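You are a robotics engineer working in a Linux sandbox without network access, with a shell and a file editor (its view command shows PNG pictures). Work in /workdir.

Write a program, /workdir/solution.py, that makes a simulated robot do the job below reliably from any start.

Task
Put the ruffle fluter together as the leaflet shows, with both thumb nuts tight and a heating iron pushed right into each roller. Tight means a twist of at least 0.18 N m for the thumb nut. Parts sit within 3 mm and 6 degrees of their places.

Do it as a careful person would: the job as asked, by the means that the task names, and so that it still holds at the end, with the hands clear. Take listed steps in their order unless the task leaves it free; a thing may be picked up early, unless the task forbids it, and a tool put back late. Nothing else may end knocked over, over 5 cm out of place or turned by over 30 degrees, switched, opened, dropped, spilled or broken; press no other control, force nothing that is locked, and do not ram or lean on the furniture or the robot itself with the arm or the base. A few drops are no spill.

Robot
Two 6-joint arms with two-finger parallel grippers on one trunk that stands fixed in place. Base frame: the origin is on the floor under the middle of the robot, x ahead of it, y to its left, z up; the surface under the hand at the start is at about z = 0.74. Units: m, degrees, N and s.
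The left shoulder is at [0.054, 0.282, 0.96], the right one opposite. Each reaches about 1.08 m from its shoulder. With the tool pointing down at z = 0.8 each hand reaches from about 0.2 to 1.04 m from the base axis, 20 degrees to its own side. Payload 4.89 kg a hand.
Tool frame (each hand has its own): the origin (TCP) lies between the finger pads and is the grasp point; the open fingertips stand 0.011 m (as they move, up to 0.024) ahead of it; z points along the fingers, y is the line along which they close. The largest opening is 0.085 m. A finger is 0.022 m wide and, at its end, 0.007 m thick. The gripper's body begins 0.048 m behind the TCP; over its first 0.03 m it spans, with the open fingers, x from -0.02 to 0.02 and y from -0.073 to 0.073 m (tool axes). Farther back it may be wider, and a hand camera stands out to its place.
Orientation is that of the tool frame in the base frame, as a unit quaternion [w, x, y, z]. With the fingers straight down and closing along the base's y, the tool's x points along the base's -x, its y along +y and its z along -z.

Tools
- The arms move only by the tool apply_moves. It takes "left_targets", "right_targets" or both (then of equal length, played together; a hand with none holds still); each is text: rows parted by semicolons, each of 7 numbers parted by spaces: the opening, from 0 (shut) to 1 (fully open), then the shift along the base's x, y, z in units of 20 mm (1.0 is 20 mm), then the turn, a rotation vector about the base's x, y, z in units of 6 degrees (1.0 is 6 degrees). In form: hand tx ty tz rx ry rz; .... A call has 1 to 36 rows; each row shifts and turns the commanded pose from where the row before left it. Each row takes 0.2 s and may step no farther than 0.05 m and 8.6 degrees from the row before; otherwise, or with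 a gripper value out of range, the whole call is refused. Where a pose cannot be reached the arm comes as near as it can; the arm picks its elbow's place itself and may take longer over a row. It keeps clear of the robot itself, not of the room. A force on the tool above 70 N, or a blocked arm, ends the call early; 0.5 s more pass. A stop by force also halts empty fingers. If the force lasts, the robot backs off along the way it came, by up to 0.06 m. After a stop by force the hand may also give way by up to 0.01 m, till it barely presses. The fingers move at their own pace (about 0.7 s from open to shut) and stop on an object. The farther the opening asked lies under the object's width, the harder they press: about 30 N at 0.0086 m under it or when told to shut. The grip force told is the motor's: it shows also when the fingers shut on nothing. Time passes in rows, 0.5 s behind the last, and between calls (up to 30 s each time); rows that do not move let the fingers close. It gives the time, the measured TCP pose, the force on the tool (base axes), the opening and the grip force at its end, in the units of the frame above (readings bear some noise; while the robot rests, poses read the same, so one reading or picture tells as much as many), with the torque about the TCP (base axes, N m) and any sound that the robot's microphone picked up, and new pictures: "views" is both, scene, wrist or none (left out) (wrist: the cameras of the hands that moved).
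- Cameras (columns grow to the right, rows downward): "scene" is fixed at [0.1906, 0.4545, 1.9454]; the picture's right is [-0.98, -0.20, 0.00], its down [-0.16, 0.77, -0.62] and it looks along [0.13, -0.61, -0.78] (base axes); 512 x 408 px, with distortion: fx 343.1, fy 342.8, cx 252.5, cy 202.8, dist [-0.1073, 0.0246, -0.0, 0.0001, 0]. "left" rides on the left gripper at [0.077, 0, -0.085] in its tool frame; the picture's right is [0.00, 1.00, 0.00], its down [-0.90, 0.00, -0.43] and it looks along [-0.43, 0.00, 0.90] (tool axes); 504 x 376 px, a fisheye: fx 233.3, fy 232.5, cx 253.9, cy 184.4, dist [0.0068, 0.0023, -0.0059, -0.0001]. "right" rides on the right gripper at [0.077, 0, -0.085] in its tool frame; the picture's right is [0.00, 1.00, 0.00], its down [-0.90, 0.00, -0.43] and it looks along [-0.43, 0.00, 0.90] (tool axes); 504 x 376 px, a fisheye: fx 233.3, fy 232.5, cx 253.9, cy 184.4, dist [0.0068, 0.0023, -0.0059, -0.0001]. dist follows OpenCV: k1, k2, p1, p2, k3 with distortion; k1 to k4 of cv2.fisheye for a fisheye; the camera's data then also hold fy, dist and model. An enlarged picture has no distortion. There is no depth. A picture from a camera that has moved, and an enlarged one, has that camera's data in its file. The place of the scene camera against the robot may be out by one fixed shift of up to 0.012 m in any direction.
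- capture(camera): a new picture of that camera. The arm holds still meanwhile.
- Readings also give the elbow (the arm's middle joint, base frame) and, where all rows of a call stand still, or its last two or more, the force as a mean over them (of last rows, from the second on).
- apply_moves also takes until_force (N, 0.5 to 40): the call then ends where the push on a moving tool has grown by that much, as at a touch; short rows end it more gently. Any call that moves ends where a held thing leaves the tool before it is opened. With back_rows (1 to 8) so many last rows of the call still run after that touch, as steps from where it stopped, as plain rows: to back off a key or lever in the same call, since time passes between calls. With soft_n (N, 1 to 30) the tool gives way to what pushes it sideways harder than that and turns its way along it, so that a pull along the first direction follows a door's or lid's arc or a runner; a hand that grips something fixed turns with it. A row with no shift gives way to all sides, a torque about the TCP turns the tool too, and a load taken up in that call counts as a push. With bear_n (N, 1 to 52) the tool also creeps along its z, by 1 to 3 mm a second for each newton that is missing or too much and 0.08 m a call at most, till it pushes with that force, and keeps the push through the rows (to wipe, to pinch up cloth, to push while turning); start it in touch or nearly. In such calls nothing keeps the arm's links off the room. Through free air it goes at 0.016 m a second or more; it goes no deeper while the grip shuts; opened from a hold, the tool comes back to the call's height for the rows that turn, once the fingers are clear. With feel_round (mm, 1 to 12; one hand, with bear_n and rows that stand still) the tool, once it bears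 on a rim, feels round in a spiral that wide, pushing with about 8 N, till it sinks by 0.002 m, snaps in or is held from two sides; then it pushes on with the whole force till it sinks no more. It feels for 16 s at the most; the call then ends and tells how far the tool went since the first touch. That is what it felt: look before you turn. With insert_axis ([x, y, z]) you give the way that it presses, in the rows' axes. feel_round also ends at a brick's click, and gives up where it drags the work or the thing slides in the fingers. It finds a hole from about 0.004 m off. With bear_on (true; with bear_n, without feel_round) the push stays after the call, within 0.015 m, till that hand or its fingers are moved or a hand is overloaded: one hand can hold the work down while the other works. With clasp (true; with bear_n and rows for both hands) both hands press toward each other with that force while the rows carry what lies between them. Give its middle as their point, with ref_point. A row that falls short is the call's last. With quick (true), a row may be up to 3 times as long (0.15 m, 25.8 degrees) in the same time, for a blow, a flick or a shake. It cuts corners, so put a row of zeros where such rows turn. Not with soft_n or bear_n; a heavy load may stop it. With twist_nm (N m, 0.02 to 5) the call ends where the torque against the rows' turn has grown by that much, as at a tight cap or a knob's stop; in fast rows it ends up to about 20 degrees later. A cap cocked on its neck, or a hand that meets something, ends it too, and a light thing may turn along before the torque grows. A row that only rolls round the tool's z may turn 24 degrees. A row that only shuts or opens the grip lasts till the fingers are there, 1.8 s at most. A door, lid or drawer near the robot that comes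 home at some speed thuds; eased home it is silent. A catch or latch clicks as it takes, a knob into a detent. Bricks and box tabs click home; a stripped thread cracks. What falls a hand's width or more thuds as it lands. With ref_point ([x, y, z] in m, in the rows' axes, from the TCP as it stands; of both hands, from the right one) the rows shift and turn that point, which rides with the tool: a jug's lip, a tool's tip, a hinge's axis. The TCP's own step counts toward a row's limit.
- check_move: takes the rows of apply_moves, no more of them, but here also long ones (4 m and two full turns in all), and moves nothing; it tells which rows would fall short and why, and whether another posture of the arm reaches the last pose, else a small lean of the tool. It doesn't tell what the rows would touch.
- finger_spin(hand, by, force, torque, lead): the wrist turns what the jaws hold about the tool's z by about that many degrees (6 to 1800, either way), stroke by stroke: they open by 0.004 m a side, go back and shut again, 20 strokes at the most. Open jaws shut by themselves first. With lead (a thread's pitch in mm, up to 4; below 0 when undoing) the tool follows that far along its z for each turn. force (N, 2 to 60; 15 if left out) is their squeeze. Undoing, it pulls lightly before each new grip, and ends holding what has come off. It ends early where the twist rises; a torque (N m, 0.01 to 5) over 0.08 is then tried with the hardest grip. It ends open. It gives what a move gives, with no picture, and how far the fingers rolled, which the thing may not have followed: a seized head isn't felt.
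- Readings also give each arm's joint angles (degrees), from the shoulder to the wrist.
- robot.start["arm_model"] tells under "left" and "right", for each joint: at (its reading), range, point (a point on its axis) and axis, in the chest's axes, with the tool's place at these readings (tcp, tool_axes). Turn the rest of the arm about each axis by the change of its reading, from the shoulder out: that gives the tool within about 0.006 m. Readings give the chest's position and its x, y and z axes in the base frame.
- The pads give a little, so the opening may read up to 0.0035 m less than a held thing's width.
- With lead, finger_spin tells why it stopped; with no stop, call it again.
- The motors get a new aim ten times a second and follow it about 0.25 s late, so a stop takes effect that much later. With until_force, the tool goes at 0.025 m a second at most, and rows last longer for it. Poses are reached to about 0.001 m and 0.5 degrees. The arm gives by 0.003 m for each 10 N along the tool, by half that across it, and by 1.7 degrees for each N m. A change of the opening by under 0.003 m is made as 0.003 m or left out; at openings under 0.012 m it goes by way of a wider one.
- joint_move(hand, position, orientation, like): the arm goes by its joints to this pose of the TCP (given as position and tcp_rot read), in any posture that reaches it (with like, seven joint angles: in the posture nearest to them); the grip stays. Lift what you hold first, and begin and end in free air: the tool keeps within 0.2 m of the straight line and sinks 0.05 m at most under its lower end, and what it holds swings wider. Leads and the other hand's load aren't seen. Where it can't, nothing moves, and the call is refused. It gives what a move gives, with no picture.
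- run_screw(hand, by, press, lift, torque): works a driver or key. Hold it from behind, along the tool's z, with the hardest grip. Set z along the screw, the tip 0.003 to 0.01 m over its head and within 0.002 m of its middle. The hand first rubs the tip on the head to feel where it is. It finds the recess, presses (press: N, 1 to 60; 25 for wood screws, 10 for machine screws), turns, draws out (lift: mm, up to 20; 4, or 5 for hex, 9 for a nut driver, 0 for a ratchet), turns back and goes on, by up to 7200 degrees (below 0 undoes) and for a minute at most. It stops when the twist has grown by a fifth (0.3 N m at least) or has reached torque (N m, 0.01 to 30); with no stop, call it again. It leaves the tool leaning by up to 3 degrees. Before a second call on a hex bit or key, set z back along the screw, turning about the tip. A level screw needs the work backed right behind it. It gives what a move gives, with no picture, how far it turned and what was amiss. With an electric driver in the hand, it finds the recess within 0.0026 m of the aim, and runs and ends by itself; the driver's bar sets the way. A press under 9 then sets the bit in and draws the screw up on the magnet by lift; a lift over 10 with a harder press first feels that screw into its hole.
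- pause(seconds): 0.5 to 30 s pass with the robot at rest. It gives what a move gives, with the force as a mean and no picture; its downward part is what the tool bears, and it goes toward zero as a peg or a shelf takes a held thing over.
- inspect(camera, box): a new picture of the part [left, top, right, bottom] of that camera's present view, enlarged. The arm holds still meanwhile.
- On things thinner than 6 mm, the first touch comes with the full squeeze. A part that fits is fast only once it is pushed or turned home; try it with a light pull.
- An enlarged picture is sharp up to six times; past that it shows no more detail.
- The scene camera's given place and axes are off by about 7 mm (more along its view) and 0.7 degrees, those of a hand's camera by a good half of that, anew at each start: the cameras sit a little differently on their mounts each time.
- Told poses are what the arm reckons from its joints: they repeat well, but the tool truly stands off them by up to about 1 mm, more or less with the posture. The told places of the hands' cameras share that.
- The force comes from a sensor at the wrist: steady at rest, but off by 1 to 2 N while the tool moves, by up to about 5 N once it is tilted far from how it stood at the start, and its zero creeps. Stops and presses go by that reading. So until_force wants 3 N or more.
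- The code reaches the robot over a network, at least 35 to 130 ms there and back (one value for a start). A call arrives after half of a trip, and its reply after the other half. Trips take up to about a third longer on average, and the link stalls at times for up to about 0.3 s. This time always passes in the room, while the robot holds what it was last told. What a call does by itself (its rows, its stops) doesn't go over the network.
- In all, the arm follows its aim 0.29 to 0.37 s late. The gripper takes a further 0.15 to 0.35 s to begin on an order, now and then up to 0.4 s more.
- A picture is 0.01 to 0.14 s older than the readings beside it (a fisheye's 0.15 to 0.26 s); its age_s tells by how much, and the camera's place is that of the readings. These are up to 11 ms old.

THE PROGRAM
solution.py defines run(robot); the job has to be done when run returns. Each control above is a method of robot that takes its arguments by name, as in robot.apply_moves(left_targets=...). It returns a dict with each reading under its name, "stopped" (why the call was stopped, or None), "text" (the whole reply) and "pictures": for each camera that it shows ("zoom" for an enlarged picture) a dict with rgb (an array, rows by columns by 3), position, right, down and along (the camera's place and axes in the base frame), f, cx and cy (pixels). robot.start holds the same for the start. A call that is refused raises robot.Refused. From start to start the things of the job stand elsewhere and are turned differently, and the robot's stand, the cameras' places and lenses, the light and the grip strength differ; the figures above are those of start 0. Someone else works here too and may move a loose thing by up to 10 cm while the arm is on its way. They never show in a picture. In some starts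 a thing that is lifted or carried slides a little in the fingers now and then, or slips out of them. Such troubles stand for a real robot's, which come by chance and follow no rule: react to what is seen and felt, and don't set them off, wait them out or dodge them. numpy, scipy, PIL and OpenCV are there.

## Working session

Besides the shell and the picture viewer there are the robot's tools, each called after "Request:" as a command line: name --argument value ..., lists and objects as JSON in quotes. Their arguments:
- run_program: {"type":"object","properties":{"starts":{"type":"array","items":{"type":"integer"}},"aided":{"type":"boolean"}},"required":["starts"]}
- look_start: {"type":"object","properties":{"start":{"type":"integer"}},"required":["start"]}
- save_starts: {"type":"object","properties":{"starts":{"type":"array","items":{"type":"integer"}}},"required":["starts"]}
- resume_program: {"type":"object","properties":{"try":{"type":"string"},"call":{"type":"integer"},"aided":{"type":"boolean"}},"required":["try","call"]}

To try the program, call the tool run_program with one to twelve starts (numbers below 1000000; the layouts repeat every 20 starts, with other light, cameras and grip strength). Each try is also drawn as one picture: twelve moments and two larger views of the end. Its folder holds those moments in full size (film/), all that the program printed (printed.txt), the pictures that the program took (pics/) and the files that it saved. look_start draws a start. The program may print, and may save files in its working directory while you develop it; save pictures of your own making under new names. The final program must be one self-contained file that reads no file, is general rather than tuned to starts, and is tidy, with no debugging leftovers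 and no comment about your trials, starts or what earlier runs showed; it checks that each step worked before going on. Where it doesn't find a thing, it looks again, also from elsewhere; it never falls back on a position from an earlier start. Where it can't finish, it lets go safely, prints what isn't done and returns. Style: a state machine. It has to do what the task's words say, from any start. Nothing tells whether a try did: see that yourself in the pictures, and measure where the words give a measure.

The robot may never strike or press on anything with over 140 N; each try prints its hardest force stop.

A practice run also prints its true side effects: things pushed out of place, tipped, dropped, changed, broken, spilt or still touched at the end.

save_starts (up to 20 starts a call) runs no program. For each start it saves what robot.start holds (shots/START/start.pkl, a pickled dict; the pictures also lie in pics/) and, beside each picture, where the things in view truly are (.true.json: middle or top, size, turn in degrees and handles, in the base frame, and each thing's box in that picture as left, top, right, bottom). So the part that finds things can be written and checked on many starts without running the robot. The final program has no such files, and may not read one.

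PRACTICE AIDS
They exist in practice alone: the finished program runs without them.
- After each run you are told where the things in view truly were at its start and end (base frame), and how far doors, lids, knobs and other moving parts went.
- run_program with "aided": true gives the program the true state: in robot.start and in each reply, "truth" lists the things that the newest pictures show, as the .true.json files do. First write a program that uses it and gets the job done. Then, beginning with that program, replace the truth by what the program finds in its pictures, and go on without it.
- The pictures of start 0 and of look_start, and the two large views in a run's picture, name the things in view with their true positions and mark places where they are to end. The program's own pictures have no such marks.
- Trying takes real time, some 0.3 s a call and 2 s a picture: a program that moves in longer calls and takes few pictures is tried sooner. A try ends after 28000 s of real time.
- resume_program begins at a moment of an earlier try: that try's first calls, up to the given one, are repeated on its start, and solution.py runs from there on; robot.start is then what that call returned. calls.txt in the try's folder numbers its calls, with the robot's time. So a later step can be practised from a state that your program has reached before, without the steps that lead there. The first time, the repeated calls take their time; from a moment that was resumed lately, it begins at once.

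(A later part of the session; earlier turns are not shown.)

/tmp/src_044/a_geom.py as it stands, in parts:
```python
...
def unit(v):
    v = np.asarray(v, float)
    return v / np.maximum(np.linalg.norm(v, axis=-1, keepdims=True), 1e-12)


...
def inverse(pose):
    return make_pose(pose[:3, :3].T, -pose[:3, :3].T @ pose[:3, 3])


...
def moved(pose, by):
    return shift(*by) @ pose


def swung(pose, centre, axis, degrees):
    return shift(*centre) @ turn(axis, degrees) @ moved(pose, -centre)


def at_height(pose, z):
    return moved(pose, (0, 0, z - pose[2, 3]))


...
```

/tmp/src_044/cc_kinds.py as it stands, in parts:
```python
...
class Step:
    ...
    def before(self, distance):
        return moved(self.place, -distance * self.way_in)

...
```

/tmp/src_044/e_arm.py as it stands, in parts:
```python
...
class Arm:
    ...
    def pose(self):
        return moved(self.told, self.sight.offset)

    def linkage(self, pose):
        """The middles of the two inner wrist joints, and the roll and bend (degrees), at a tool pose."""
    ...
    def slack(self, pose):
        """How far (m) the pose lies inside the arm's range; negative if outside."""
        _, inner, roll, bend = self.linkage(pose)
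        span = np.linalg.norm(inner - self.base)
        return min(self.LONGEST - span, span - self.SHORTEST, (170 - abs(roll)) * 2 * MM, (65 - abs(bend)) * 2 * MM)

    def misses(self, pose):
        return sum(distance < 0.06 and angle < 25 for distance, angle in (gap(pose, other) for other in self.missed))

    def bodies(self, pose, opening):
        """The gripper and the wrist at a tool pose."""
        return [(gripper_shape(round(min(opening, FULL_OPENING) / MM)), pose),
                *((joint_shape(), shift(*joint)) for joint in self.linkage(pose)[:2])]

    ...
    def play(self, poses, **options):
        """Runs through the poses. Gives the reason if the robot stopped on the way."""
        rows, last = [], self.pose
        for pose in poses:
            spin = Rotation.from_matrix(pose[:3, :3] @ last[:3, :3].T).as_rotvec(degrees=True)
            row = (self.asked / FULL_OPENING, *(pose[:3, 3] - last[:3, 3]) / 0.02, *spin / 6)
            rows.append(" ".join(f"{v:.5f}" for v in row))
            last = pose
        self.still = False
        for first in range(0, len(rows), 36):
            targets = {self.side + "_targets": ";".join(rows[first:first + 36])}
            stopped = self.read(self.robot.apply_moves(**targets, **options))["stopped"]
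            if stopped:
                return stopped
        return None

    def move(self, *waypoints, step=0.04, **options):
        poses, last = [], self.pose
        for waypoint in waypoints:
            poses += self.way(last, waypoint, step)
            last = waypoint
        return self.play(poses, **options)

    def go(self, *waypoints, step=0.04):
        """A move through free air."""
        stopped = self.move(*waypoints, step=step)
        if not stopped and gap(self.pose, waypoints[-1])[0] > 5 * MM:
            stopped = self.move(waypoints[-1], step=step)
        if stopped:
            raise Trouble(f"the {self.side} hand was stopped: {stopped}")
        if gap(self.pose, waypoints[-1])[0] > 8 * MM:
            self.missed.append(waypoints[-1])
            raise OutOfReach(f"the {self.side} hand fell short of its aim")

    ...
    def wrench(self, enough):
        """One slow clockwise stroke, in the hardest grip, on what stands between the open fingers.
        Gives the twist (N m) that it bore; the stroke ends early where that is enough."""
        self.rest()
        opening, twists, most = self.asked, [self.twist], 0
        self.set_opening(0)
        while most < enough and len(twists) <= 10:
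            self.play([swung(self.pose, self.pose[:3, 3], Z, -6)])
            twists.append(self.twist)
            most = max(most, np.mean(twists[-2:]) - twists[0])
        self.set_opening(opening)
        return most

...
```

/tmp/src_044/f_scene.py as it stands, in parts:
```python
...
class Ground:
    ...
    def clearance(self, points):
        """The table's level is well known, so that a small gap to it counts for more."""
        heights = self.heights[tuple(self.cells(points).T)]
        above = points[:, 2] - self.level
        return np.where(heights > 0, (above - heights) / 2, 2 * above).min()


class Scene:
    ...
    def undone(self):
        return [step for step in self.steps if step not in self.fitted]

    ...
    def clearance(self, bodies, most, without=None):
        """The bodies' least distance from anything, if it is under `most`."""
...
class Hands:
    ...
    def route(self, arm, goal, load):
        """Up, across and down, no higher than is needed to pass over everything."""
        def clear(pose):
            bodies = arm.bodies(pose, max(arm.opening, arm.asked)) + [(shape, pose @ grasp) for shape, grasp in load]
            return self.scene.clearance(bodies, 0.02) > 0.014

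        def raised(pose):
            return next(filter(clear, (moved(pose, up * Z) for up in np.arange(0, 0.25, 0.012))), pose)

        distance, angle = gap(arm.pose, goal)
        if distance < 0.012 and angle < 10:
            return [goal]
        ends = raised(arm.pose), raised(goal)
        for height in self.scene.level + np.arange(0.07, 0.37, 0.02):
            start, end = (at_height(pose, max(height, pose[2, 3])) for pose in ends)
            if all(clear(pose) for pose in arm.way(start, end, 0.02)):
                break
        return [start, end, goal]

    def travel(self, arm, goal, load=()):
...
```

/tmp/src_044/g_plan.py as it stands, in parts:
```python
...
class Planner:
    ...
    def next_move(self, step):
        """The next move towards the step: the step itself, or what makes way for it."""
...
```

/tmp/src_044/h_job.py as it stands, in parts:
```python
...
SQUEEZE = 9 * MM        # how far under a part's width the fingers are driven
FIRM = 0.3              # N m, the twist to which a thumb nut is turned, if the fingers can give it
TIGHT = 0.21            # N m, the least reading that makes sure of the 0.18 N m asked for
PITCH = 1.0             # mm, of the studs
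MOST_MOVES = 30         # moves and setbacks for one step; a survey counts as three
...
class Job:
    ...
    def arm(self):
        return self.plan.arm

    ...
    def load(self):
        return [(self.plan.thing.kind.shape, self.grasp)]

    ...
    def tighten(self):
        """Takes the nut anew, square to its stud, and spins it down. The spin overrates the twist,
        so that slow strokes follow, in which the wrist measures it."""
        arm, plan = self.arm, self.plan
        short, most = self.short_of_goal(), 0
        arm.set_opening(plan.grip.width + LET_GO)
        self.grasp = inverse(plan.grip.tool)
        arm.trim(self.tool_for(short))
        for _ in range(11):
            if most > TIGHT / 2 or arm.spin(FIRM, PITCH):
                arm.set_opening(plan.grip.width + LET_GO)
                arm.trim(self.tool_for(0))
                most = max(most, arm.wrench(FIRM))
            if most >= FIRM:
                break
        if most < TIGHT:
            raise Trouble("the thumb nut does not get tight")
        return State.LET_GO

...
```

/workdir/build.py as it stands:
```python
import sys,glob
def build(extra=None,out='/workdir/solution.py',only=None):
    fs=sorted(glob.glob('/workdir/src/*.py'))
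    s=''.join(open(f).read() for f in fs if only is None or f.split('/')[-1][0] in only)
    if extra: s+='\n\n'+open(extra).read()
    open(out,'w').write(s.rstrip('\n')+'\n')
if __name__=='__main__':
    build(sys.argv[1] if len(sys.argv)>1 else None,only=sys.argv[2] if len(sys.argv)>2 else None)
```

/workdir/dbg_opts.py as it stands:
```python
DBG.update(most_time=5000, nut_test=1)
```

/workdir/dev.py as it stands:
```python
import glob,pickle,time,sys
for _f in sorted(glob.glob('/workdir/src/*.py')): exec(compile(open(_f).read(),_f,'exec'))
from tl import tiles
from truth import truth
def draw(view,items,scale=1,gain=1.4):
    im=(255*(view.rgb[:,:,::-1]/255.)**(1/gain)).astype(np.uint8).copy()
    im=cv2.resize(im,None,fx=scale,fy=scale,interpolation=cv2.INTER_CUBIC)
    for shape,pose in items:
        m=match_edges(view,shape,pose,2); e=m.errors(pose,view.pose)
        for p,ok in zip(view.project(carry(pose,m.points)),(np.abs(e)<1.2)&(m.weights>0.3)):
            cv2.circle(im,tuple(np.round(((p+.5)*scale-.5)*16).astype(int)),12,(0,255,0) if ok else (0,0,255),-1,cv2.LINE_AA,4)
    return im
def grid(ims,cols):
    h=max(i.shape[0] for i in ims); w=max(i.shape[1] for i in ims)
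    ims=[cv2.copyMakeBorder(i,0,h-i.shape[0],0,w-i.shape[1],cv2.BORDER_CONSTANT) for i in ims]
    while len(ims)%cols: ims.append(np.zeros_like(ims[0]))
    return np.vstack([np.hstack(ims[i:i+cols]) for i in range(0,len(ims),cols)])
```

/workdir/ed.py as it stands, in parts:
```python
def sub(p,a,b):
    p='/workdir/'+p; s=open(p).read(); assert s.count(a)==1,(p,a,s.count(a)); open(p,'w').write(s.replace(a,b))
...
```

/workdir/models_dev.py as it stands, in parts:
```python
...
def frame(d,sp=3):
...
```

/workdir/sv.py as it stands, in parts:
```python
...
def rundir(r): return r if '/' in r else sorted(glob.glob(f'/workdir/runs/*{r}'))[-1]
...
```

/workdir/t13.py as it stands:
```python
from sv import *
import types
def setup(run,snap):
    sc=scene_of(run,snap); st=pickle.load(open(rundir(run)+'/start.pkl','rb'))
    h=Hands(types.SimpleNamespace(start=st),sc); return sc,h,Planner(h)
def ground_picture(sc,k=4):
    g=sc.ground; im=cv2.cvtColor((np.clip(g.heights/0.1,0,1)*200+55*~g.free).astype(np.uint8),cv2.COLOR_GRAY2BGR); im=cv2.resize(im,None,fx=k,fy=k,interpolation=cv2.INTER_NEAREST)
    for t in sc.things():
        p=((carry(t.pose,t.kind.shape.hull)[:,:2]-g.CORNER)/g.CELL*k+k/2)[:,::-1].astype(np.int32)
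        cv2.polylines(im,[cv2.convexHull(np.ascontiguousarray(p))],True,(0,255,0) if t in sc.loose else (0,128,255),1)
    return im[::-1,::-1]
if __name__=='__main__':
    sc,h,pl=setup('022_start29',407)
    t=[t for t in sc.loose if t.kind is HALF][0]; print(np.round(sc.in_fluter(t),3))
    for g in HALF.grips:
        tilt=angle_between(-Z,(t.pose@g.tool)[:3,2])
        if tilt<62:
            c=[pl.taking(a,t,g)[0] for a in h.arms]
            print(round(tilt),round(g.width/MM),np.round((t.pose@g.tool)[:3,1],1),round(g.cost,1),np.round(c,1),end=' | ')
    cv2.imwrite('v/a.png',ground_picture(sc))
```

Request:
resume_program --try "046_start217" --call 643 --aided true

```text
start 217: the program ran to its end; ended at 1889 s after 475 calls; force stops 0; side effects: none; picture: runs/048_start217/film.png
truly, at the start (base frame, m): half bearing middle [0.649, 0.347, 0.748], turned -16.0 degrees; half bearing middle [0.635, 0.133, 0.748], turned -90.0 degrees; double bearing middle [0.53, 0.065, 0.755], turned 73.0 degrees; rubber buffer middle [0.418, 0.287, 0.747], turned -133.0 degrees; half bearing middle [0.761, 0.068, 0.748], turned -161.0 degrees; half bearing middle [0.653, 0.187, 0.748], turned -67.0 degrees; double bearing middle [0.603, 0.322, 0.755], turned -159.0 degrees; rubber buffer middle [0.651, 0.407, 0.747], turned -62.0 degrees; crank roller middle [0.624, -0.086, 0.761], turned 68.0 degrees; plain roller middle [0.792, -0.207, 0.784], turned -107.0 degrees; heating iron middle [0.847, -0.208, 0.774], turned -107.0 degrees; heating iron middle [0.89, -0.222, 0.774], turned -107.0 degrees; fluter yoke middle [0.77, 0.23, 0.753], turned 115.0 degrees; feed block middle [0.88, 0.195, 0.767], turned -100.0 degrees; thumb nut middle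 [0.847, -0.067, 0.748], turned 66.0 degrees; thumb nut middle [0.767, -0.06, 0.748], turned 5.0 degrees
truly, at the end (base frame, m): half bearing middle [0.7, 0.089, 0.782], turned 90.0 degrees; half bearing middle [0.7, -0.027, 0.828], turned 90.0 degrees; double bearing middle [0.7, 0.089, 0.805], turned 90.0 degrees; rubber buffer middle [0.7, -0.027, 0.842], turned -90.0 degrees; half bearing middle [0.7, -0.028, 0.782], turned 90.0 degrees; half bearing middle [0.7, 0.088, 0.828], turned -90.0 degrees; double bearing middle [0.7, -0.028, 0.805], turned 90.0 degrees; rubber buffer middle [0.7, 0.089, 0.842], turned -90.0 degrees; crank roller middle [0.699, 0.011, 0.779], turned -90.0 degrees; plain roller middle [0.7, 0.031, 0.819], turned -90.0 degrees; heating iron middle [0.847, -0.208, 0.774], turned -107.0 degrees; heating iron middle [0.89, -0.222, 0.774], turned -107.0 degrees; fluter yoke middle [0.701, 0.031, 0.863], turned -90.0 degrees; feed block middle [0.88, 0.195, 0.767], turned -100.0 degrees; thumb nut middle [0.719, 0.088, 0.864], turned -44.0 degrees; thumb nut middle [0.719, -0.028, 0.864], turned -123.0 degrees
  -6 g0.00/0 -0.09/-5 -0.09/-12 -0.09/-17 -0.08/-23 -0.05/-30 -0.07/-35 -0.05/-42 -0.09/-47 -0.06/-53 -0.05/-60
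  -6 g-0.01/-60 -0.04/-65 -0.02/-71 -0.05/-77 -0.02/-83 -0.06/-89 0.00/-95 -0.01/-101 -0.02/-107 -0.01/-114 -0.01/-119
  -6 g0.01/-119 -0.04/-125 -0.02/-131 -0.02/-137 -0.01/-143 -0.02/-149 -0.02/-155 -0.01/-161 -0.02/-167 -0.03/-173 -0.02/-179
  -6 g0.00/-179 -0.06/-185 -0.03/-191 -0.07/-197 -0.04/-203 -0.04/-209 -0.04/-215 -0.07/-221 -0.04/-227 -0.06/-233 -0.04/-239
  6 g-0.01/-239 0.03/-233 0.02/-227 0.00/-221 0.03/-215 0.03/-209 0.05/-203 0.04/-197 0.02/-191 0.03/-185 0.04/-179
  6 g-0.02/-179 0.02/-173 0.03/-167 0.04/-161 0.05/-155 0.06/-149 0.05/-143 0.04/-137 0.04/-131 0.06/-125 0.03/-119
  6 g0.01/-119 0.02/-113 0.06/-107 0.04/-101 0.04/-95 0.03/-89 0.05/-83 0.04/-77 0.05/-71 0.05/-65 0.06/-59
  6 g0.00/-59 0.09/-54 0.11/-48 0.09/-42 0.11/-37 -0.04/-36 0.08/-34 0.09/-28 0.11/-23 0.12/-17 0.13/-12
  6 g0.02/-11 0.17/-6 0.19/0 0.16/7 0.20/12 0.24/18 0.22/24 0.24/30 0.22/31 0.20/33 0.11/33
  6 g0.07/33 0.25/39 0.27/45 0.30/51 0.31/57 0.33/62 0.35/68 0.29/70 0.29/72 0.27/74 0.23/74
  6 g-0.02/75 0.29/76 0.35/78 0.29/80 0.28/81 0.19/82 0.10/82 0.00/82 0.28/83 0.38/85 0.35/86
  6 g-0.03/87 0.09/87 0.11/87 0.33/88 0.36/89 0.28/90 0.26/91 0.18/91 0.05/91 0.17/91 0.41/93
  6 g-0.01/93 0.21/93 0.10/93 0.07/93 0.36/94 0.47/95 0.31/97 0.26/97 0.17/98 0.09/98 0.12/98
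  6 g0.01/98 0.30/98 0.22/99 0.10/99 0.07/99 0.36/100 0.50/101 0.36/101 0.26/101 0.11/100 -0.03/100
  3 g0.04/100 0.44~0.42/101 0.36~0.34/101 0.32~0.29/101 0.25~0.22/101 0.19~0.19/100 0.14~0.12/100
  -6 g0.11/100 0.03/100 0.00/100 0.05/100 0.01/100 0.01/100 0.01/100 0.00/100 0.03/100 0.02/100 -0.01/100
  -6 g0.00/100 -0.01/100 -0.02/100 0.01/100 -0.01/100 -0.01/100 -0.01/100 -0.02/100 -0.01/100 0.00/100 0.01/100
  -6 g-0.01/100 0.00/100 0.00/100 0.00/100 0.01/100 -0.02/100 0.00/100 -0.02/100 0.00/100 -0.01/100 -0.01/100
  -6 g0.01/100 0.03/100 0.01/100 -0.01/100 -0.01/100 0.00/100 0.02/100 0.02/100 0.00/100 0.01/100 0.00/100
```

```bash
cd /workdir && ls runs/048_start217/pics | wc -l && python3 - <<'E'
import cv2,numpy as np,glob,json
fs=sorted(glob.glob('runs/048_start217/pics/*_right.png'),key=lambda f:int(f.split('/')[-1].split('_')[0]))
print(len(fs))
ims=[]
for k in (1,50,100,150,160,165,170,len(fs)-1):
    if k>=len(fs): continue
    f=fs[k]; j=json.load(open(f[:-3]+'json')); print(f,j['position'],j['right'])
    im=cv2.imread(f)[90:290,154:354]; im=cv2.resize(im,None,fx=1.6,fy=1.6); cv2.putText(im,str(k),(5,25),0,0.8,(255,255,0),2); ims.append(im)
while len(ims)%4: ims.append(np.zeros_like(ims[0]))
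cv2.imwrite('v/a.png',np.vstack([np.hstack(ims[i:i+4]) for i in range(0,len(ims),4)]))
E
```

```text
412
206
runs/048_start217/pics/701_right.png [0.6436, -0.0435, 0.9776] [-0.2118, 0.9773, 0.0024]
runs/048_start217/pics/811_right.png [0.6448, -0.0039, 0.9773] [0.3036, 0.9528, 0.0004]
runs/048_start217/pics/927_right.png [0.6432, -0.0438, 0.9775] [-0.2163, 0.9763, 0.0021]
runs/048_start217/pics/1040_right.png [0.6469, 0.0028, 0.9776] [0.3873, 0.922, 0.0001]
runs/048_start217/pics/1068_right.png [0.6415, -0.0241, 0.9779] [0.0384, 0.9993, 0.0006]
runs/048_start217/pics/1083_right.png [0.6503, -0.0634, 0.9807] [-0.4726, 0.8812, 0.004]
runs/048_start217/pics/1093_right.png [0.6772, -0.0917, 0.9809] [-0.8474, 0.531, 0.0052]
runs/048_start217/pics/1172_right.png [0.6916, -0.0988, 0.9809] [-0.9402, 0.3405, 0.0055]
```

View /workdir/v/a.png

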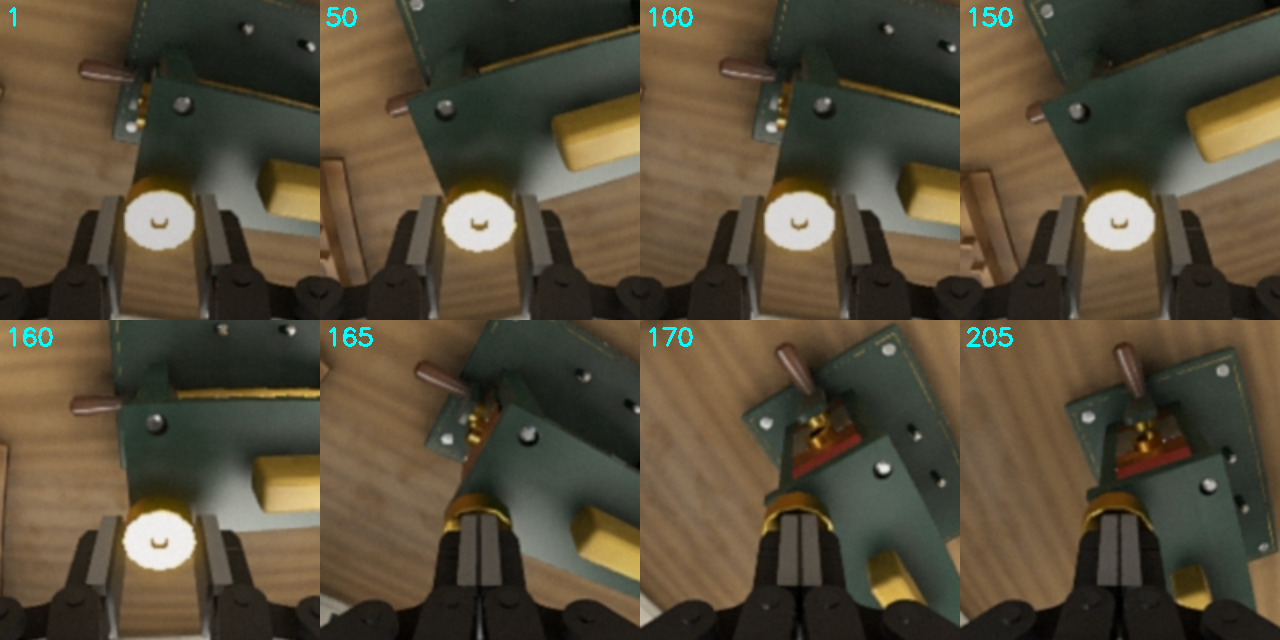

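```bash
cd /workdir
sed -n 60,100p runs/046_start237/log.txt | cut -c1-240; sed -n 130,152p runs/046_start237/calls.txt; ls runs/046_start237/snap | sort -n | head -12 | xargs; python3 sv.py 046_start237 39 40 41 -s 0.7 -c 3 >/dev/null
```

```text
   fit 38 frame share 0.68 merit 156 vs start [-0.5, -0.4, 0.0] [0.0, 0.0, 0.0]
   fit 38 half bearing share 0.91 merit 104 vs start [0.1, 0.3, 1.7] [0.1, -0.4, -0.4]
   fit 38 half bearing share 0.91 merit 104 vs start [0.0, -0.1, -0.1] [-0.0, -0.0, 0.0]
   fit 38 half bearing share 0.62 merit 26 vs start [0.1, -0.0, 0.0] [-0.1, -0.4, 0.4]
   fit 38 half bearing share 0.62 merit 26 vs start [0.1, 0.0, 0.0] [-0.2, -0.4, 0.4]
CHOOSE call 132 view 39 t 307.8 left lower half bearing
CHOOSE call 132 view 39 t 307.8 right lower half bearing
   plan left half bearing [0.763, 0.068, 0.749] -> free spot tilts 30 30 grip [-12.9, 0.0, 30.3] [-0.87, 0.0, -0.5] open 43.9 standoff 0.0 cost 13.5 goalcost 0.0 cpu 2.7
PICK call 132 view 39 t 307.8 
   fit 39 half bearing share 0.88 merit 121 vs start [-0.9, -0.3, 0.0] [-0.0, -0.0, 0.1]
   fit 39 half bearing share 0.71 merit 63 vs start [-1.0, -0.4, 0.0] [-0.0, 0.0, 0.2]
   fit 39 half bearing share 0.7 merit 61 vs start [-1.0, -0.4, 0.0] [0.0, -0.0, 0.3]
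   opening 31.8 grasp vs nominal (tool axes) [0.4, 0.0, 0.1] [0.1, 0.4, 0.2]
CARRY call 143 view 40 t 327.9 
   fit 40 half bearing share 0.63 merit 39 vs start [0.0, 1.5, 0.0] [0.4, 0.0, -0.6]
   fit 40 half bearing share 0.8 merit 94 vs start [-0.1, 0.1, 0.4] [0.5, 0.5, -0.7]
   fit 40 half bearing share 0.81 merit 98 vs start [4.0, 0.1, 7.2] [-0.6, 29.3, 0.6]
   stop 147 left [0.7357, 0.0842, 0.8967] stopped in row 9 (left hand): the force on the tool passed its limit at 70 N (the readings are from after the stop); the commanded pose is now the measured one 
   !!! Trouble the left hand was stopped: stopped in row 9 (left hand): the force on the tool passed its limit at 70 N (the readings are from after the stop); the commanded pose is now the measured one
   opening 31.8 grasp vs nominal (tool axes) [0.2, -0.1, -0.3] [0.1, 1.0, 0.2]
RECOVER call 147 view 41 t 337.2 
   stop 150 left [0.5283, 0.1598, 0.7735] stopped in row 8 (left hand): the force on the tool changed by as much as was asked; the commanded pose now lies on the row's line, as far along as the tool got 
SEEK call 152 view 41 t 349.4 
   examine 46 half bearing [0.544, 0.161, 0.749] 0.77 -> half bearing [0.543, 0.161, 0.749] [-0.0, 0.0, 1.0] 0.85
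   true half bearing [0.7, 0.088, 0.782] 89.0 0
   true half bearing [0.635, 0.133, 0.748] -90.0 180
   true half bearing [0.542, 0.16, 0.748] 1.0 0
   true half bearing [0.654, 0.187, 0.748] -67.0 180
   last loose half bearing [0.5434, 0.1609, 0.7493] up [-0.0, 0.0, 1.0] q 0.85
CHOOSE call 167 view 46 t 374.6 right lower half bearing
   plan right half bearing [0.543, 0.161, 0.749] -> right lower half bearing tilts 15 15 grip [0.0, 5.7, 29.3] [0.0, 0.97, -0.26] open 30.8 standoff 12.0 cost 7.7 goalcost 0.0 cpu 5.8
PICK call 167 view 46 t 374.6 
   fit 46 half bearing share 0.95 merit 154 vs start [-0.3, -0.4, 0.0] [-0.0, 0.0, -0.2]
   fit 46 half bearing share 0.91 merit 121 vs start [-0.3, -0.4, 0.0] [-0.0, 0.0, -0.3]
   fit 46 half bearing share 0.91 merit 121 vs start [-0.3, -0.4, 0.0] [-0.0, 0.0, -0.3]
   opening 18.9 grasp vs nominal (tool axes) [0.2, -0.0, -0.2] [-0.0, -0.1, 0.0]
CARRY call 179 view 47 t 407.2 
   fit 47 half bearing share 0.91 merit 124 vs start [0.0, 1.1, 0.0] [-0.2, 0.0, 0.3]
   fit 47 half bearing share 0.96 merit 138 vs start [-0.1, -0.0, -0.2] [-0.1, 0.6, -0.0]
   opening 18.9 grasp vs nominal (tool axes) [0.3, -0.5, -0.1] [0.0, 0.5, 0.4]
LINE_UP call 182 view 48 t 413.1 
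130 306.6 s apply_moves
131 307.8 s pause
132 307.8 s inspect
133 316.1 s apply_moves
134 317.4 s apply_moves
135 318.5 s pause
136 318.6 s inspect
137 319.7 s apply_moves
138 321.6 s apply_moves
139 322.5 s apply_moves
140 323.3 s apply_moves
141 324.2 s apply_moves
142 326.5 s apply_moves
143 327.9 s apply_moves
144 329.1 s pause
145 329.2 s inspect
146 334.8 s apply_moves
147 337.2 s apply_moves
148 338.4 s pause
149 344.2 s apply_moves
150 346.4 s apply_moves
151 348.1 s apply_moves
152 349.4 s apply_moves
100.pkl 132.pkl 167.pkl 192.pkl 225.pkl 252.pkl 286.pkl 318.pkl 347.pkl 365.pkl 392.pkl 419.pkl
```

View /workdir/v/a.png

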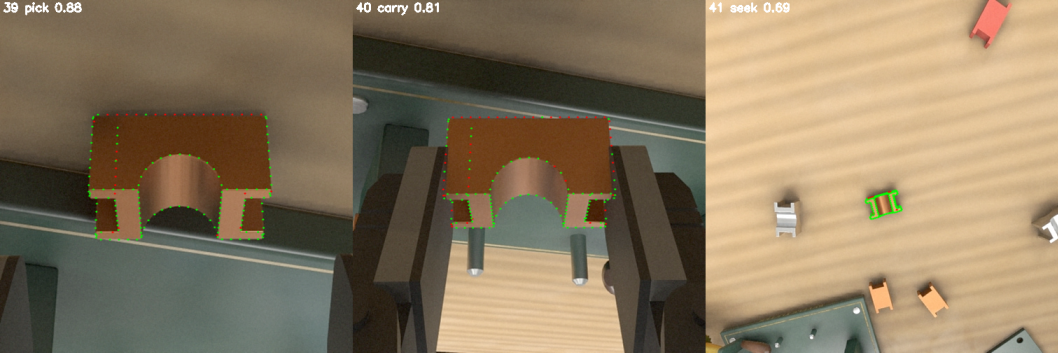

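```bash
cd /workdir && python3 build.py && cat > t43.py <<'E'
from t13 import *
run='046_start237'
sc,h,pl=setup(run,132)
p=pl.next_move(sc.undone[0]); arm=p.arm
v=pickle.load(open(rundir(run)+'/views/040.pkl','rb'))
arm.told=moved(v['tool'],-arm.sight.offset); arm.opening=0.0318; arm.asked=0.0228
sc.loose.remove(p.thing)
grasp=inverse(p.grip.tool); load=[(HALF.shape,grasp)]
goal=sc.frame.pose@p.goal.before(p.goal.lead_in+4*MM)@p.grip.tool
print('frame',np.round(sc.frame.pose[:3,3],3),'start',np.round(arm.pose[:3,3],4),np.round(arm.pose[:3,2],2),'goal',np.round(goal[:3,3],4),np.round(goal[:3,2],2))
way=h.route(arm,goal,load); last=arm.pose; n=0
for w in way:
    print('waypoint',np.round(w[:3,3],4))
    for q in arm.way(last,w,0.04):
        n+=1; b=arm.bodies(q,arm.opening)
        print('  row',n,np.round(q[:3,3],4),np.round(q[:3,2],2),'hand',round(sc.clearance(b,0.05)/MM,1),'load',round(sc.clearance([(HALF.shape,q@grasp)],0.05)/MM,1),'slack',round(arm.slack(q)/MM))
    last=w
E
python3 t43.py
```

```text
frame [0.701 0.031 0.741] start [0.7746 0.0714 0.8014] [-0.48 -0.17 -0.86] goal [0.54   0.1471 0.8052] [ 0.    0.5  -0.87]
waypoint [0.7746 0.0714 0.9309]
  row 1 [0.7746 0.0714 0.8338] [-0.48 -0.17 -0.86] hand 16.6 load 19.5 slack 15
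  row 2 [0.7746 0.0714 0.8662] [-0.48 -0.17 -0.86] hand 17.1 load 17.7 slack 10
  row 3 [0.7746 0.0714 0.8985] [-0.48 -0.17 -0.86] hand 24.9 load 18.8 slack 3
  row 4 [0.7746 0.0714 0.9309] [-0.48 -0.17 -0.86] hand 38.4 load 30.3 slack -6
waypoint [0.54   0.1471 0.9309]
  row 5 [0.7685 0.0734 0.9309] [-0.47 -0.15 -0.87] hand 37.4 load 30.3 slack 2
  row 6 [0.7623 0.0754 0.9309] [-0.46 -0.13 -0.88] hand 38.4 load 29.2 slack 9
  row 7 [0.7561 0.0774 0.9309] [-0.44 -0.11 -0.89] hand 39.5 load 28.3 slack 17
  row 8 [0.7499 0.0794 0.9309] [-0.43 -0.1  -0.9 ] hand 34.5 load 26.7 slack 24
  row 9 [0.7438 0.0814 0.9309] [-0.42 -0.08 -0.9 ] hand 32.2 load 24.7 slack 32
  row 10 [0.7376 0.0834 0.9309] [-0.41 -0.06 -0.91] hand 29.8 load 22.5 slack 39
  row 11 [0.7314 0.0853 0.9309] [-0.4  -0.04 -0.92] hand 29.6 load 21.6 slack 47
  row 12 [0.7252 0.0873 0.9309] [-0.39 -0.03 -0.92] hand 29.6 load 20.9 slack 54
  row 13 [0.7191 0.0893 0.9309] [-0.37 -0.01 -0.93] hand 29.8 load 18.6 slack 61
  row 14 [0.7129 0.0913 0.9309] [-0.36  0.01 -0.93] hand 29.4 load 14.3 slack 69
  row 15 [0.7067 0.0933 0.9309] [-0.35  0.03 -0.94] hand 27.5 load 14.7 slack 76
  row 16 [0.7005 0.0953 0.9309] [-0.34  0.04 -0.94] hand 25.7 load 18.3 slack 83
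  row 17 [0.6944 0.0973 0.9309] [-0.32  0.06 -0.94] hand 26.4 load 21.4 slack 91
  row 18 [0.6882 0.0993 0.9309] [-0.31  0.08 -0.95] hand 28.2 load 25.9 slack 98
  row 19 [0.682  0.1013 0.9309] [-0.3   0.1  -0.95] hand 30.6 load 29.1 slack 105
  row 20 [0.6758 0.1033 0.9309] [-0.29  0.12 -0.95] hand 34.3 load 32.3 slack 112
  row 21 [0.6697 0.1053 0.9309] [-0.27  0.14 -0.95] hand 38.8 load 34.8 slack 120
  row 22 [0.6635 0.1073 0.9309] [-0.26  0.15 -0.95] hand 44.1 load 35.6 slack 122
  row 23 [0.6573 0.1093 0.9309] [-0.25  0.17 -0.95] hand 43.6 load 36.6 slack 120
  row 24 [0.6511 0.1113 0.9309] [-0.23  0.19 -0.95] hand 47.3 load 38.9 slack 118
  row 25 [0.645  0.1133 0.9309] [-0.22  0.21 -0.95] hand 46.5 load 41.3 slack 115
  row 26 [0.6388 0.1153 0.9309] [-0.21  0.23 -0.95] hand 45.5 load 43.4 slack 113
  row 27 [0.6326 0.1172 0.9309] [-0.19  0.24 -0.95] hand 46.8 load 45.4 slack 111
  row 28 [0.6264 0.1192 0.9309] [-0.18  0.26 -0.95] hand 49.0 load 48.0 slack 109
  row 29 [0.6203 0.1212 0.9309] [-0.17  0.28 -0.95] hand 50.0 load 49.7 slack 107
  row 30 [0.6141 0.1232 0.9309] [-0.16  0.3  -0.94] hand 50.0 load 50.0 slack 104
  row 31 [0.6079 0.1252 0.9309] [-0.14  0.31 -0.94] hand 49.4 load 50.0 slack 102
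  row 32 [0.6017 0.1272 0.9309] [-0.13  0.33 -0.93] hand 50.0 load 50.0 slack 100
  row 33 [0.5956 0.1292 0.9309] [-0.12  0.35 -0.93] hand 50.0 load 50.0 slack 98
  row 34 [0.5894 0.1312 0.9309] [-0.1   0.37 -0.92] hand 50.0 load 50.0 slack 95
  row 35 [0.5832 0.1332 0.9309] [-0.09  0.38 -0.92] hand 50.0 load 50.0 slack 93
  row 36 [0.577  0.1352 0.9309] [-0.08  0.4  -0.91] hand 50.0 load 50.0 slack 91
  row 37 [0.5709 0.1372 0.9309] [-0.06  0.42 -0.91] hand 50.0 load 50.0 slack 88
  row 38 [0.5647 0.1392 0.9309] [-0.05  0.43 -0.9 ] hand 50.0 load 50.0 slack 86
  row 39 [0.5585 0.1412 0.9309] [-0.04  0.45 -0.89] hand 50.0 load 50.0 slack 84
  row 40 [0.5523 0.1432 0.9309] [-0.03  0.47 -0.88] hand 50.0 load 50.0 slack 82
  row 41 [0.5462 0.1452 0.9309] [-0.01  0.48 -0.87] hand 50.0 load 50.0 slack 79
  row 42 [0.54   0.1471 0.9309] [ 0.    0.5  -0.87] hand 50.0 load 50.0 slack 77
waypoint [0.54   0.1471 0.8052]
  row 43 [0.54   0.1471 0.8995] [ 0.    0.5  -0.87] hand 50.0 load 50.0 slack 77
  row 44 [0.54   0.1471 0.868 ] [ 0.    0.5  -0.87] hand 50.0 load 50.0 slack 77
  row 45 [0.54   0.1471 0.8366] [ 0.    0.5  -0.87] hand 50.0 load 50.0 slack 77
  row 46 [0.54   0.1471 0.8052] [ 0.    0.5  -0.87] hand 39.8 load 50.0 slack 77
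```

```bash
cd /workdir && cat >> t43.py <<'E'
poses=[];last=arm.pose
for w in way: poses+=arm.way(last,w,0.04); last=w
rows=[];last=arm.pose
for pose in poses:
    spin = Rotation.from_matrix(pose[:3, :3] @ last[:3, :3].T).as_rotvec(degrees=True)
    rows.append(" ".join(f"{v:.5f}" for v in (arm.asked / FULL_OPENING, *(pose[:3, 3] - last[:3, 3]) / 0.02, *spin / 6))); last=pose
open('solution.py','w').write(f'''ROWS={rows[:20]!r}
def run(robot):
    s=robot.start; print(s['left_position'],s['left_joint angles'])
    print(robot.check_move(left_targets=';'.join(ROWS))['text'][:900])
    for k in range(4):
        r=robot.apply_moves(left_targets=ROWS[k]); print(k+1,r['left_position'],r['left_tcp_rot'],r['left_joint angles'],r['clock'],r['stopped'])
    print(r['text'][:700])
    for k in range(4,14):
        r=robot.apply_moves(left_targets=ROWS[k],until_force=10); print(k+1,r['left_position'],r['left_joint angles'],r['clock'],r['stopped'])
        if r['stopped']: break
''')
E
python3 t43.py | tail -1
```

```text
  row 46 [0.54   0.1471 0.8052] [ 0.    0.5  -0.87] hand 39.8 load 50.0 slack 77
```

Request:
resume_program --try "046_start237" --call 146 --aided true

```text
start 237: the program ran to its end; ended at 348 s after 15 calls; force stops 0; side effects: fluter low1 is still touched; picture: runs/049_start237/film.png
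truly, at the start (base frame, m): half bearing middle [0.649, 0.346, 0.748], turned -16.0 degrees; half bearing middle [0.635, 0.133, 0.748], turned -90.0 degrees; double bearing middle [0.53, 0.065, 0.755], turned 73.0 degrees; rubber buffer middle [0.418, 0.287, 0.747], turned -133.0 degrees; half bearing middle [0.761, 0.067, 0.748], turned -161.0 degrees; half bearing middle [0.654, 0.187, 0.748], turned -67.0 degrees; double bearing middle [0.603, 0.322, 0.755], turned -159.0 degrees; rubber buffer middle [0.651, 0.407, 0.747], turned -62.0 degrees; crank roller middle [0.624, -0.086, 0.761], turned 68.0 degrees; plain roller middle [0.792, -0.207, 0.784], turned -107.0 degrees; heating iron middle [0.847, -0.209, 0.774], turned -107.0 degrees; heating iron middle [0.89, -0.222, 0.774], turned -107.0 degrees; fluter yoke middle [0.77, 0.23, 0.753], turned 115.0 degrees; feed block middle [0.88, 0.195, 0.767], turned -100.0 degrees; thumb nut middle [0.847, -0.067, 0.748], turned 66.0 degrees; thumb nut middle [0.767, -0.06, 0.748], turned 5.0 degrees
truly, at the end (base frame, m): half bearing middle [0.7, 0.088, 0.782], turned 89.0 degrees; half bearing middle [0.635, 0.133, 0.748], turned -90.0 degrees; double bearing middle [0.53, 0.065, 0.755], turned 73.0 degrees; rubber buffer middle [0.418, 0.287, 0.747], turned -133.0 degrees; half bearing middle [0.695, 0.096, 0.953], turned -107.0 degrees; half bearing middle [0.654, 0.187, 0.748], turned -67.0 degrees; double bearing middle [0.603, 0.322, 0.755], turned -159.0 degrees; rubber buffer middle [0.651, 0.407, 0.747], turned -62.0 degrees; crank roller middle [0.624, -0.086, 0.761], turned 68.0 degrees; plain roller middle [0.792, -0.207, 0.784], turned -107.0 degrees; heating iron middle [0.847, -0.209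, 0.774], turned -107.0 degrees; heating iron middle [0.89, -0.222, 0.774], turned -107.0 degrees; fluter yoke middle [0.77, 0.23, 0.753], turned 115.0 degrees; feed block middle [0.88, 0.195, 0.767], turned -100.0 degrees; thumb nut middle [0.847, -0.067, 0.748], turned 66.0 degrees; thumb nut middle [0.767, -0.06, 0.748], turned 5.0 degrees
[0.7732, 0.0723, 0.9389] [11.7, 71.1, 0.0, 4.7, 49.7, 75.1, -152.7]
left hand would fall short: row 1, 2, 3, 4 (row 1: joint 3 at its end (1 is at the shoulder); short by 0.022 m and 0.0 degrees; another posture of the arm reaches the last pose)
1 [0.7713, 0.0727, 0.949] [0.044, 0.953, 0.161, -0.253] [11.6, 72.1, 0.0, 1.2, 47.2, 75.1, -152.7] 335.7 None
2 [0.7699, 0.0735, 0.9597] [0.046, 0.954, 0.161, -0.25] [11.6, 71.3, 0.0, 1.2, 46.8, 75.1, -152.6] 336.6 None
3 [0.7684, 0.074, 0.9691] [0.047, 0.954, 0.162, -0.248] [11.6, 70.6, 0.0, 1.2, 46.5, 75.0, -152.5] 337.5 None
4 [0.766, 0.0744, 0.9801] [0.048, 0.954, 0.162, -0.246] [11.6, 69.8, 0.0, 1.2, 45.9, 74.9, -152.5] 338.3 None
clock: 338.3
left_position: [0.766, 0.0744, 0.9801]
left_tcp_rot: [0.048, 0.954, 0.162, -0.246]
left_force: [-0.9, 0.6, -2.0]
left_ft_torque: [-0.13, 0.03, 0.04]
left_grip_width: 0.0318
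left_grasp_force: 34.2
left_joint angles: [11.6, 69.8, 0.0, 1.2, 45.9, 74.9, -152.5]
left_elbow: [0.449, 0.333, 1.107]
left hand out of reach, approached as far as the arm can: row 1 (row 1: joint 3 at its end (1 is at the shoulder); short by 0.022 m and 0.0 degrees)
right_position: [0.4206, -0.5787, 1.098]
right_tcp_rot: [-0.001, -0.003, 1.0, -0.002]
right_force: [0.2, 0.2, 0.5]
right_ft_torque: [-0.04, 0.02, 0.02]
right_grip_width: 0.0851
right_grasp_force: 0.1
right_joint angles: [-43.5, -16.5, 0.0, 110.5,
5 [0.7603, 0.0768, 0.9798] [11.8, 63.3, 0.0, 14.3, 53.0, 76.0, -145.5] 339.2 None
6 [0.7534, 0.0786, 0.9799] [12.2, 59.1, 0.0, 22.5, 58.0, 77.3, -138.2] 340.2 None
7 [0.7472, 0.0805, 0.9795] [12.5, 56.8, 0.0, 26.7, 60.5, 78.5, -130.9] 341.1 None
8 [0.7419, 0.0824, 0.9798] [12.8, 55.0, 0.0, 30.1, 62.5, 79.6, -123.7] 342.0 None
9 [0.7354, 0.0841, 0.9799] [13.2, 53.1, 0.0, 33.4, 64.5, 80.8, -116.6] 342.9 None
10 [0.7291, 0.0862, 0.9796] [13.6, 51.3, 0.0, 36.8, 66.6, 82.3, -109.5] 343.9 None
11 [0.7227, 0.0885, 0.9801] [13.9, 49.7, 0.0, 39.5, 68.2, 83.3, -102.3] 344.8 None
12 [0.7165, 0.09, 0.9797] [14.3, 48.4, 0.0, 41.8, 69.4, 84.4, -95.0] 345.7 None
13 [0.7104, 0.0921, 0.9804] [14.7, 47.0, 0.0, 44.3, 70.9, 85.7, -87.8] 346.8 None
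14 [0.7046, 0.0947, 0.9795] [15.0, 45.7, 0.0, 46.7, 72.3, 86.8, -81.0] 347.7 None
```

```bash
cd /workdir && cat > solution.py <<'E'
def run(robot):
    s=robot.start; print(s.get('stopped')); print(s['text'])
E
grep -n "def play\|Arm.play\|Arm.go\|Arm.move" dbg.py
```

```text
(no output)
```

Request:
resume_program --try "046_start237" --call 146 --aided true

```text
start 237: the program ran to its end; ended at 335 s after 0 calls; force stops 0; side effects: fluter low1 is still touched; picture: runs/050_start237/film.png
truly, at the start (base frame, m): half bearing middle [0.649, 0.346, 0.748], turned -16.0 degrees; half bearing middle [0.635, 0.133, 0.748], turned -90.0 degrees; double bearing middle [0.53, 0.065, 0.755], turned 73.0 degrees; rubber buffer middle [0.418, 0.287, 0.747], turned -133.0 degrees; half bearing middle [0.761, 0.067, 0.748], turned -161.0 degrees; half bearing middle [0.654, 0.187, 0.748], turned -67.0 degrees; double bearing middle [0.603, 0.322, 0.755], turned -159.0 degrees; rubber buffer middle [0.651, 0.407, 0.747], turned -62.0 degrees; crank roller middle [0.624, -0.086, 0.761], turned 68.0 degrees; plain roller middle [0.792, -0.207, 0.784], turned -107.0 degrees; heating iron middle [0.847, -0.209, 0.774], turned -107.0 degrees; heating iron middle [0.89, -0.222, 0.774], turned -107.0 degrees; fluter yoke middle [0.77, 0.23, 0.753], turned 115.0 degrees; feed block middle [0.88, 0.195, 0.767], turned -100.0 degrees; thumb nut middle [0.847, -0.067, 0.748], turned 66.0 degrees; thumb nut middle [0.767, -0.06, 0.748], turned 5.0 degrees
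truly, at the end (base frame, m): half bearing middle [0.7, 0.088, 0.782], turned 89.0 degrees; half bearing middle [0.635, 0.133, 0.748], turned -90.0 degrees; double bearing middle [0.53, 0.065, 0.755], turned 73.0 degrees; rubber buffer middle [0.418, 0.287, 0.747], turned -133.0 degrees; half bearing middle [0.76, 0.068, 0.915], turned -161.0 degrees; half bearing middle [0.654, 0.187, 0.748], turned -67.0 degrees; double bearing middle [0.603, 0.322, 0.755], turned -159.0 degrees; rubber buffer middle [0.651, 0.407, 0.747], turned -62.0 degrees; crank roller middle [0.624, -0.086, 0.761], turned 68.0 degrees; plain roller middle [0.792, -0.207, 0.784], turned -107.0 degrees; heating iron middle [0.847, -0.209, 0.774], turned -107.0 degrees; fluter yoke middle [0.77, 0.23, 0.753], turned 115.0 degrees; feed block middle [0.88, 0.195, 0.767], turned -100.0 degrees; thumb nut middle [0.847, -0.067, 0.748], turned 66.0 degrees; thumb nut middle [0.767, -0.06, 0.748], turned 5.0 degrees; fluter leaflet middle [1.022, 0.1, 0.873], turned -90.0 degrees
None
clock: 334.8
left_position: [0.7732, 0.0723, 0.9389]
left_tcp_rot: [0.044, 0.953, 0.161, -0.254]
left_force: [-0.6, 0.6, -1.7]
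left_ft_torque: [-0.14, 0.03, 0.04]
left_grip_width: 0.0318
left_grasp_force: 34.5
left_joint angles: [11.7, 71.1, 0.0, 4.7, 49.7, 75.1, -152.7]
left_elbow: [0.4518, 0.332, 1.0972]
left hand out of reach, approached as far as the arm can: row 4 (row 4: joint 3 at its end (1 is at the shoulder); short by 0.013 m and 0.0 degrees)
right_position: [0.4206, -0.5786, 1.098]
right_tcp_rot: [-0.001, -0.003, 1.0, -0.002]
right_force: [-0.6, -0.3, 1.0]
right_ft_torque: [0.03, -0.1, 0.0]
right_grip_width: 0.0851
right_grasp_force: 0.2
right_joint angles: [-43.5, -16.5, 0.0, 110.5, 94.1, 90.2, -43.9]
right_elbow: [-0.0229, -0.332, 1.3681]
left joints allow a turn about the tool's z of: [20.0, -320.0]
chest position: [-0.0001, 0.0001, 0.9601]
chest axes: [[1.0, 0.0, 0.0001], [0.0, 1.0, -0.0001], [-0.0001, 0.0001, 1.0]]
```

```bash
cd /workdir
python3 - <<'E'
from ed import sub, between
sub('src/e_arm.py','''    def misses(self, pose):''','''    def within_reach(self, pose):
        """The pose, drawn in towards the shoulder if it is too far out."""
        out = self.linkage(pose)[1] - self.base
        return moved(pose, min(0, self.LONGEST - np.linalg.norm(out)) * unit(out))

    def misses(self, pose):''')
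sub('src/e_arm.py','''        """Runs through the poses. Gives the reason if the robot stopped on the way."""''',
'''        """Runs through the poses, as far as the arm gets. Gives the reason if the robot was stopped."""''')
sub('src/e_arm.py','''        for first in range(0, len(rows), 36):
            targets''','''        for first in range(0, len(rows), 36):
            if first and gap(self.pose, poses[first - 1])[0] > 5 * MM:
                break
            targets''')
sub('src/e_arm.py','''        """A move through free air."""
        stopped = self.move(*waypoints, step=step)
        if not stopped and gap(self.pose, waypoints[-1])[0] > 5 * MM:
            stopped = self.move(waypoints[-1], step=step)
''','''        """A move through free air. Where the arm stays behind, it takes up the way once more."""
        stopped = self.move(*waypoints, step=step)
        if not stopped and gap(self.pose, waypoints[-1])[0] > 5 * MM:
            reached = np.argmin([np.dot(gap(self.pose, pose), (1, MM)) for pose in waypoints])
            stopped = self.move(*(waypoints[reached + 1:] or waypoints[-1:]), step=step)
''')
sub('src/f_scene.py','''            if all(clear(pose) for pose in arm.way(start, end, 0.02)):
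                break
        return [start, end, goal]
''','''            if all(clear(arm.within_reach(pose)) for pose in arm.way(start, end, 0.02)):
                break
        poses = [pose for leg in itertools.pairwise((arm.pose, start, end, goal)) for pose in arm.way(*leg, 0.04)]
        return [*map(arm.within_reach, poses[:-1]), goal]
''')
sub('src/e_arm.py','''        while most < enough and len(twists) <= 10:
            self.play([swung(self.pose, self.pose[:3, 3], Z, -6)])''','''        while most < enough and len(twists) <= 12:
            self.play([swung(self.pose, self.pose[:3, 3], Z, -3)])''')
sub('src/h_job.py','''FIRM = 0.3              # N m, the twist to which a thumb nut is turned, if the fingers can give it
TIGHT = 0.21            # N m, the least reading that makes sure of the 0.18 N m asked for
''','''SNUG = 0.3              # N m, the twist at which the quick spin of a thumb nut ends
FIRM = 0.38             # N m, the twist to which it is then turned, if the fingers can give it
TIGHT = 0.21            # N m, the least reading that makes sure of the 0.18 N m asked for
''')
sub('src/h_job.py','''        for _ in range(11):
            if most > TIGHT / 2 or arm.spin(FIRM, PITCH):''','''        for _ in range(16):
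            if most > TIGHT / 2 or arm.spin(SNUG, PITCH):''')
E
grep -n "def tighten" -A22 src/h_job.py; grep -n "\.go(\|route(" src/*.py | cut -c1-160
```

```text
287:    def tighten(self):
288-        """Takes the nut anew, square to its stud, and spins it down. The spin overrates the twist,
289-        so that slow strokes follow, in which the wrist measures it."""
290-        arm, plan = self.arm, self.plan
291-        short, most = self.short_of_goal(), 0
292-        arm.set_opening(plan.grip.width + LET_GO)
293-        self.grasp = inverse(plan.grip.tool)
294-        arm.trim(self.tool_for(short))
295-        for _ in range(16):
296-            if most > TIGHT / 2 or arm.spin(SNUG, PITCH):
297-                arm.set_opening(plan.grip.width + LET_GO)
298-                arm.trim(self.tool_for(0))
299-                most = max(most, arm.wrench(FIRM))
300-            if most >= FIRM:
301-                break
302-        if most < TIGHT:
303-            raise Trouble("the thumb nut does not get tight")
304-        return State.LET_GO
305-
306-    def let_go(self):
307-        self.driven = self.plan.goal.name
308-        self.release(-self.way_in)
309-        return State.CHECK
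src/e_arm.py:159:            self.go(pose, step=0.01)
src/f_scene.py:162:    def route(self, arm, goal, load):
src/f_scene.py:187:        arm.go(*self.route(arm, goal, load))
src/f_scene.py:191:            arm.go(*self.route(arm, arm.home, ()))
src/h_job.py:152:        arm.go(moved(arm.pose, back * 0.03), step=0.015)
src/h_job.py:208:        arm.go(tool @ shift(z=-0.8 * HOVER), step=0.01)
src/h_job.py:211:            arm.go(tool @ shift(z=-HOVER), step=0.01)
src/h_job.py:225:        arm.go(moved(arm.pose, 0.03 * Z), step=0.01)
src/h_job.py:234:        arm.go(moved(arm.pose, 0.03 * Z), step=0.01)
src/h_job.py:242:        self.arm.go(start @ shift(z=-HOVER), step=0.01)
src/h_job.py:272:        arm.go(moved(arm.pose, (self.short_of_goal() - goal.lead_in - 2 * MM) * self.way_in), step=0.01)
```

```bash
cd /workdir && python3 build.py && cat > t44.py <<'E'
from t13 import *
import glob,collections
cnt=collections.Counter(); worst=[]
for run in sorted(glob.glob('runs/046_*')+glob.glob('runs/039_*')):
    run=run.split('/')[1]
    snaps=sorted(int(f.split('/')[-1][:-4]) for f in glob.glob(rundir(run)+'/snap/*'))
    sc,h,pl=setup(run,snaps[0]); arms={a.side:a for a in h.arms}; last=None
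    for f in sorted(glob.glob(rundir(run)+'/views/*.pkl')):
        v=pickle.load(open(f,'rb')); arm=arms[v['side']]
        a=last[1] if last and last[0] is arm else arm.home
        b=v['tool']; last=arm,b
        if gap(a,b)[0]<0.012: continue
        a,b=(at_height(p,max(p[2,3],0.93)) for p in (a,b))
        L=[arm.linkage(p) for p in [a]+arm.way(a,b,0.04)]
        roll=np.abs(np.unwrap([l[2] for l in L],period=360)).max(); bend=max(abs(l[3]) for l in L); span=[np.linalg.norm(l[1]-arm.base) for l in L]
        cnt['all']+=1; cnt['roll>170']+=roll>170; cnt['roll>175']+=roll>175; cnt['bend>65']+=bend>65; cnt['far']+=max(span)>0.812; cnt['far8']+=max(span)>0.82; cnt['near']+=min(span)<0.2
        if roll>170 or bend>65 or max(span)>0.82 or min(span)<0.2: worst.append((run,f[-7:-4],v['state'],round(roll),round(bend),round(max(span),3),round(min(span),3)))
print(cnt); print(*worst[:40],sep='\n')
E
python3 t44.py; python3 - <<'E'
import pickle
s=pickle.load(open('/workdir/runs/046_start237/start.pkl','rb'))
print(s['arm_model']['left']['range'], s['arm_model']['right']['range'])
E
```

```text
Counter({'all': 2079, 'far': np.int64(16), 'far8': np.int64(8), 'roll>170': np.int64(0), 'roll>175': np.int64(0), 'bend>65': np.int64(0), 'near': np.int64(0)})
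('046_start216', '039', 'pick', 70, 39, np.float64(0.822), np.float64(0.584))
('046_start216', '112', 'pick', 44, 10, np.float64(0.829), np.float64(0.468))
('046_start216', '114', 'seek', 40, 10, np.float64(0.822), np.float64(0.782))
('046_start217', '035', 'pick', 153, 39, np.float64(0.822), np.float64(0.513))
('046_start217', '036', 'seek', 153, 14, np.float64(0.822), np.float64(0.756))
('046_start237', '039', 'pick', 153, 39, np.float64(0.829), np.float64(0.518))
('046_start237', '040', 'carry', 153, 15, np.float64(0.829), np.float64(0.818))
('046_start293', '100', 'line_up', 57, 1, np.float64(0.82), np.float64(0.694))
[[-170.0, 170.0], [-95.0, 112.0], [0.0, 0.0], [2.0, 164.0], [-66.0, 273.0], [-170.0, 170.0], [-175.0, 175.0]] [[-170.0, 170.0], [-95.0, 112.0], [0.0, 0.0], [2.0, 164.0], [-66.0, 273.0], [-170.0, 170.0], [-175.0, 175.0]]
```

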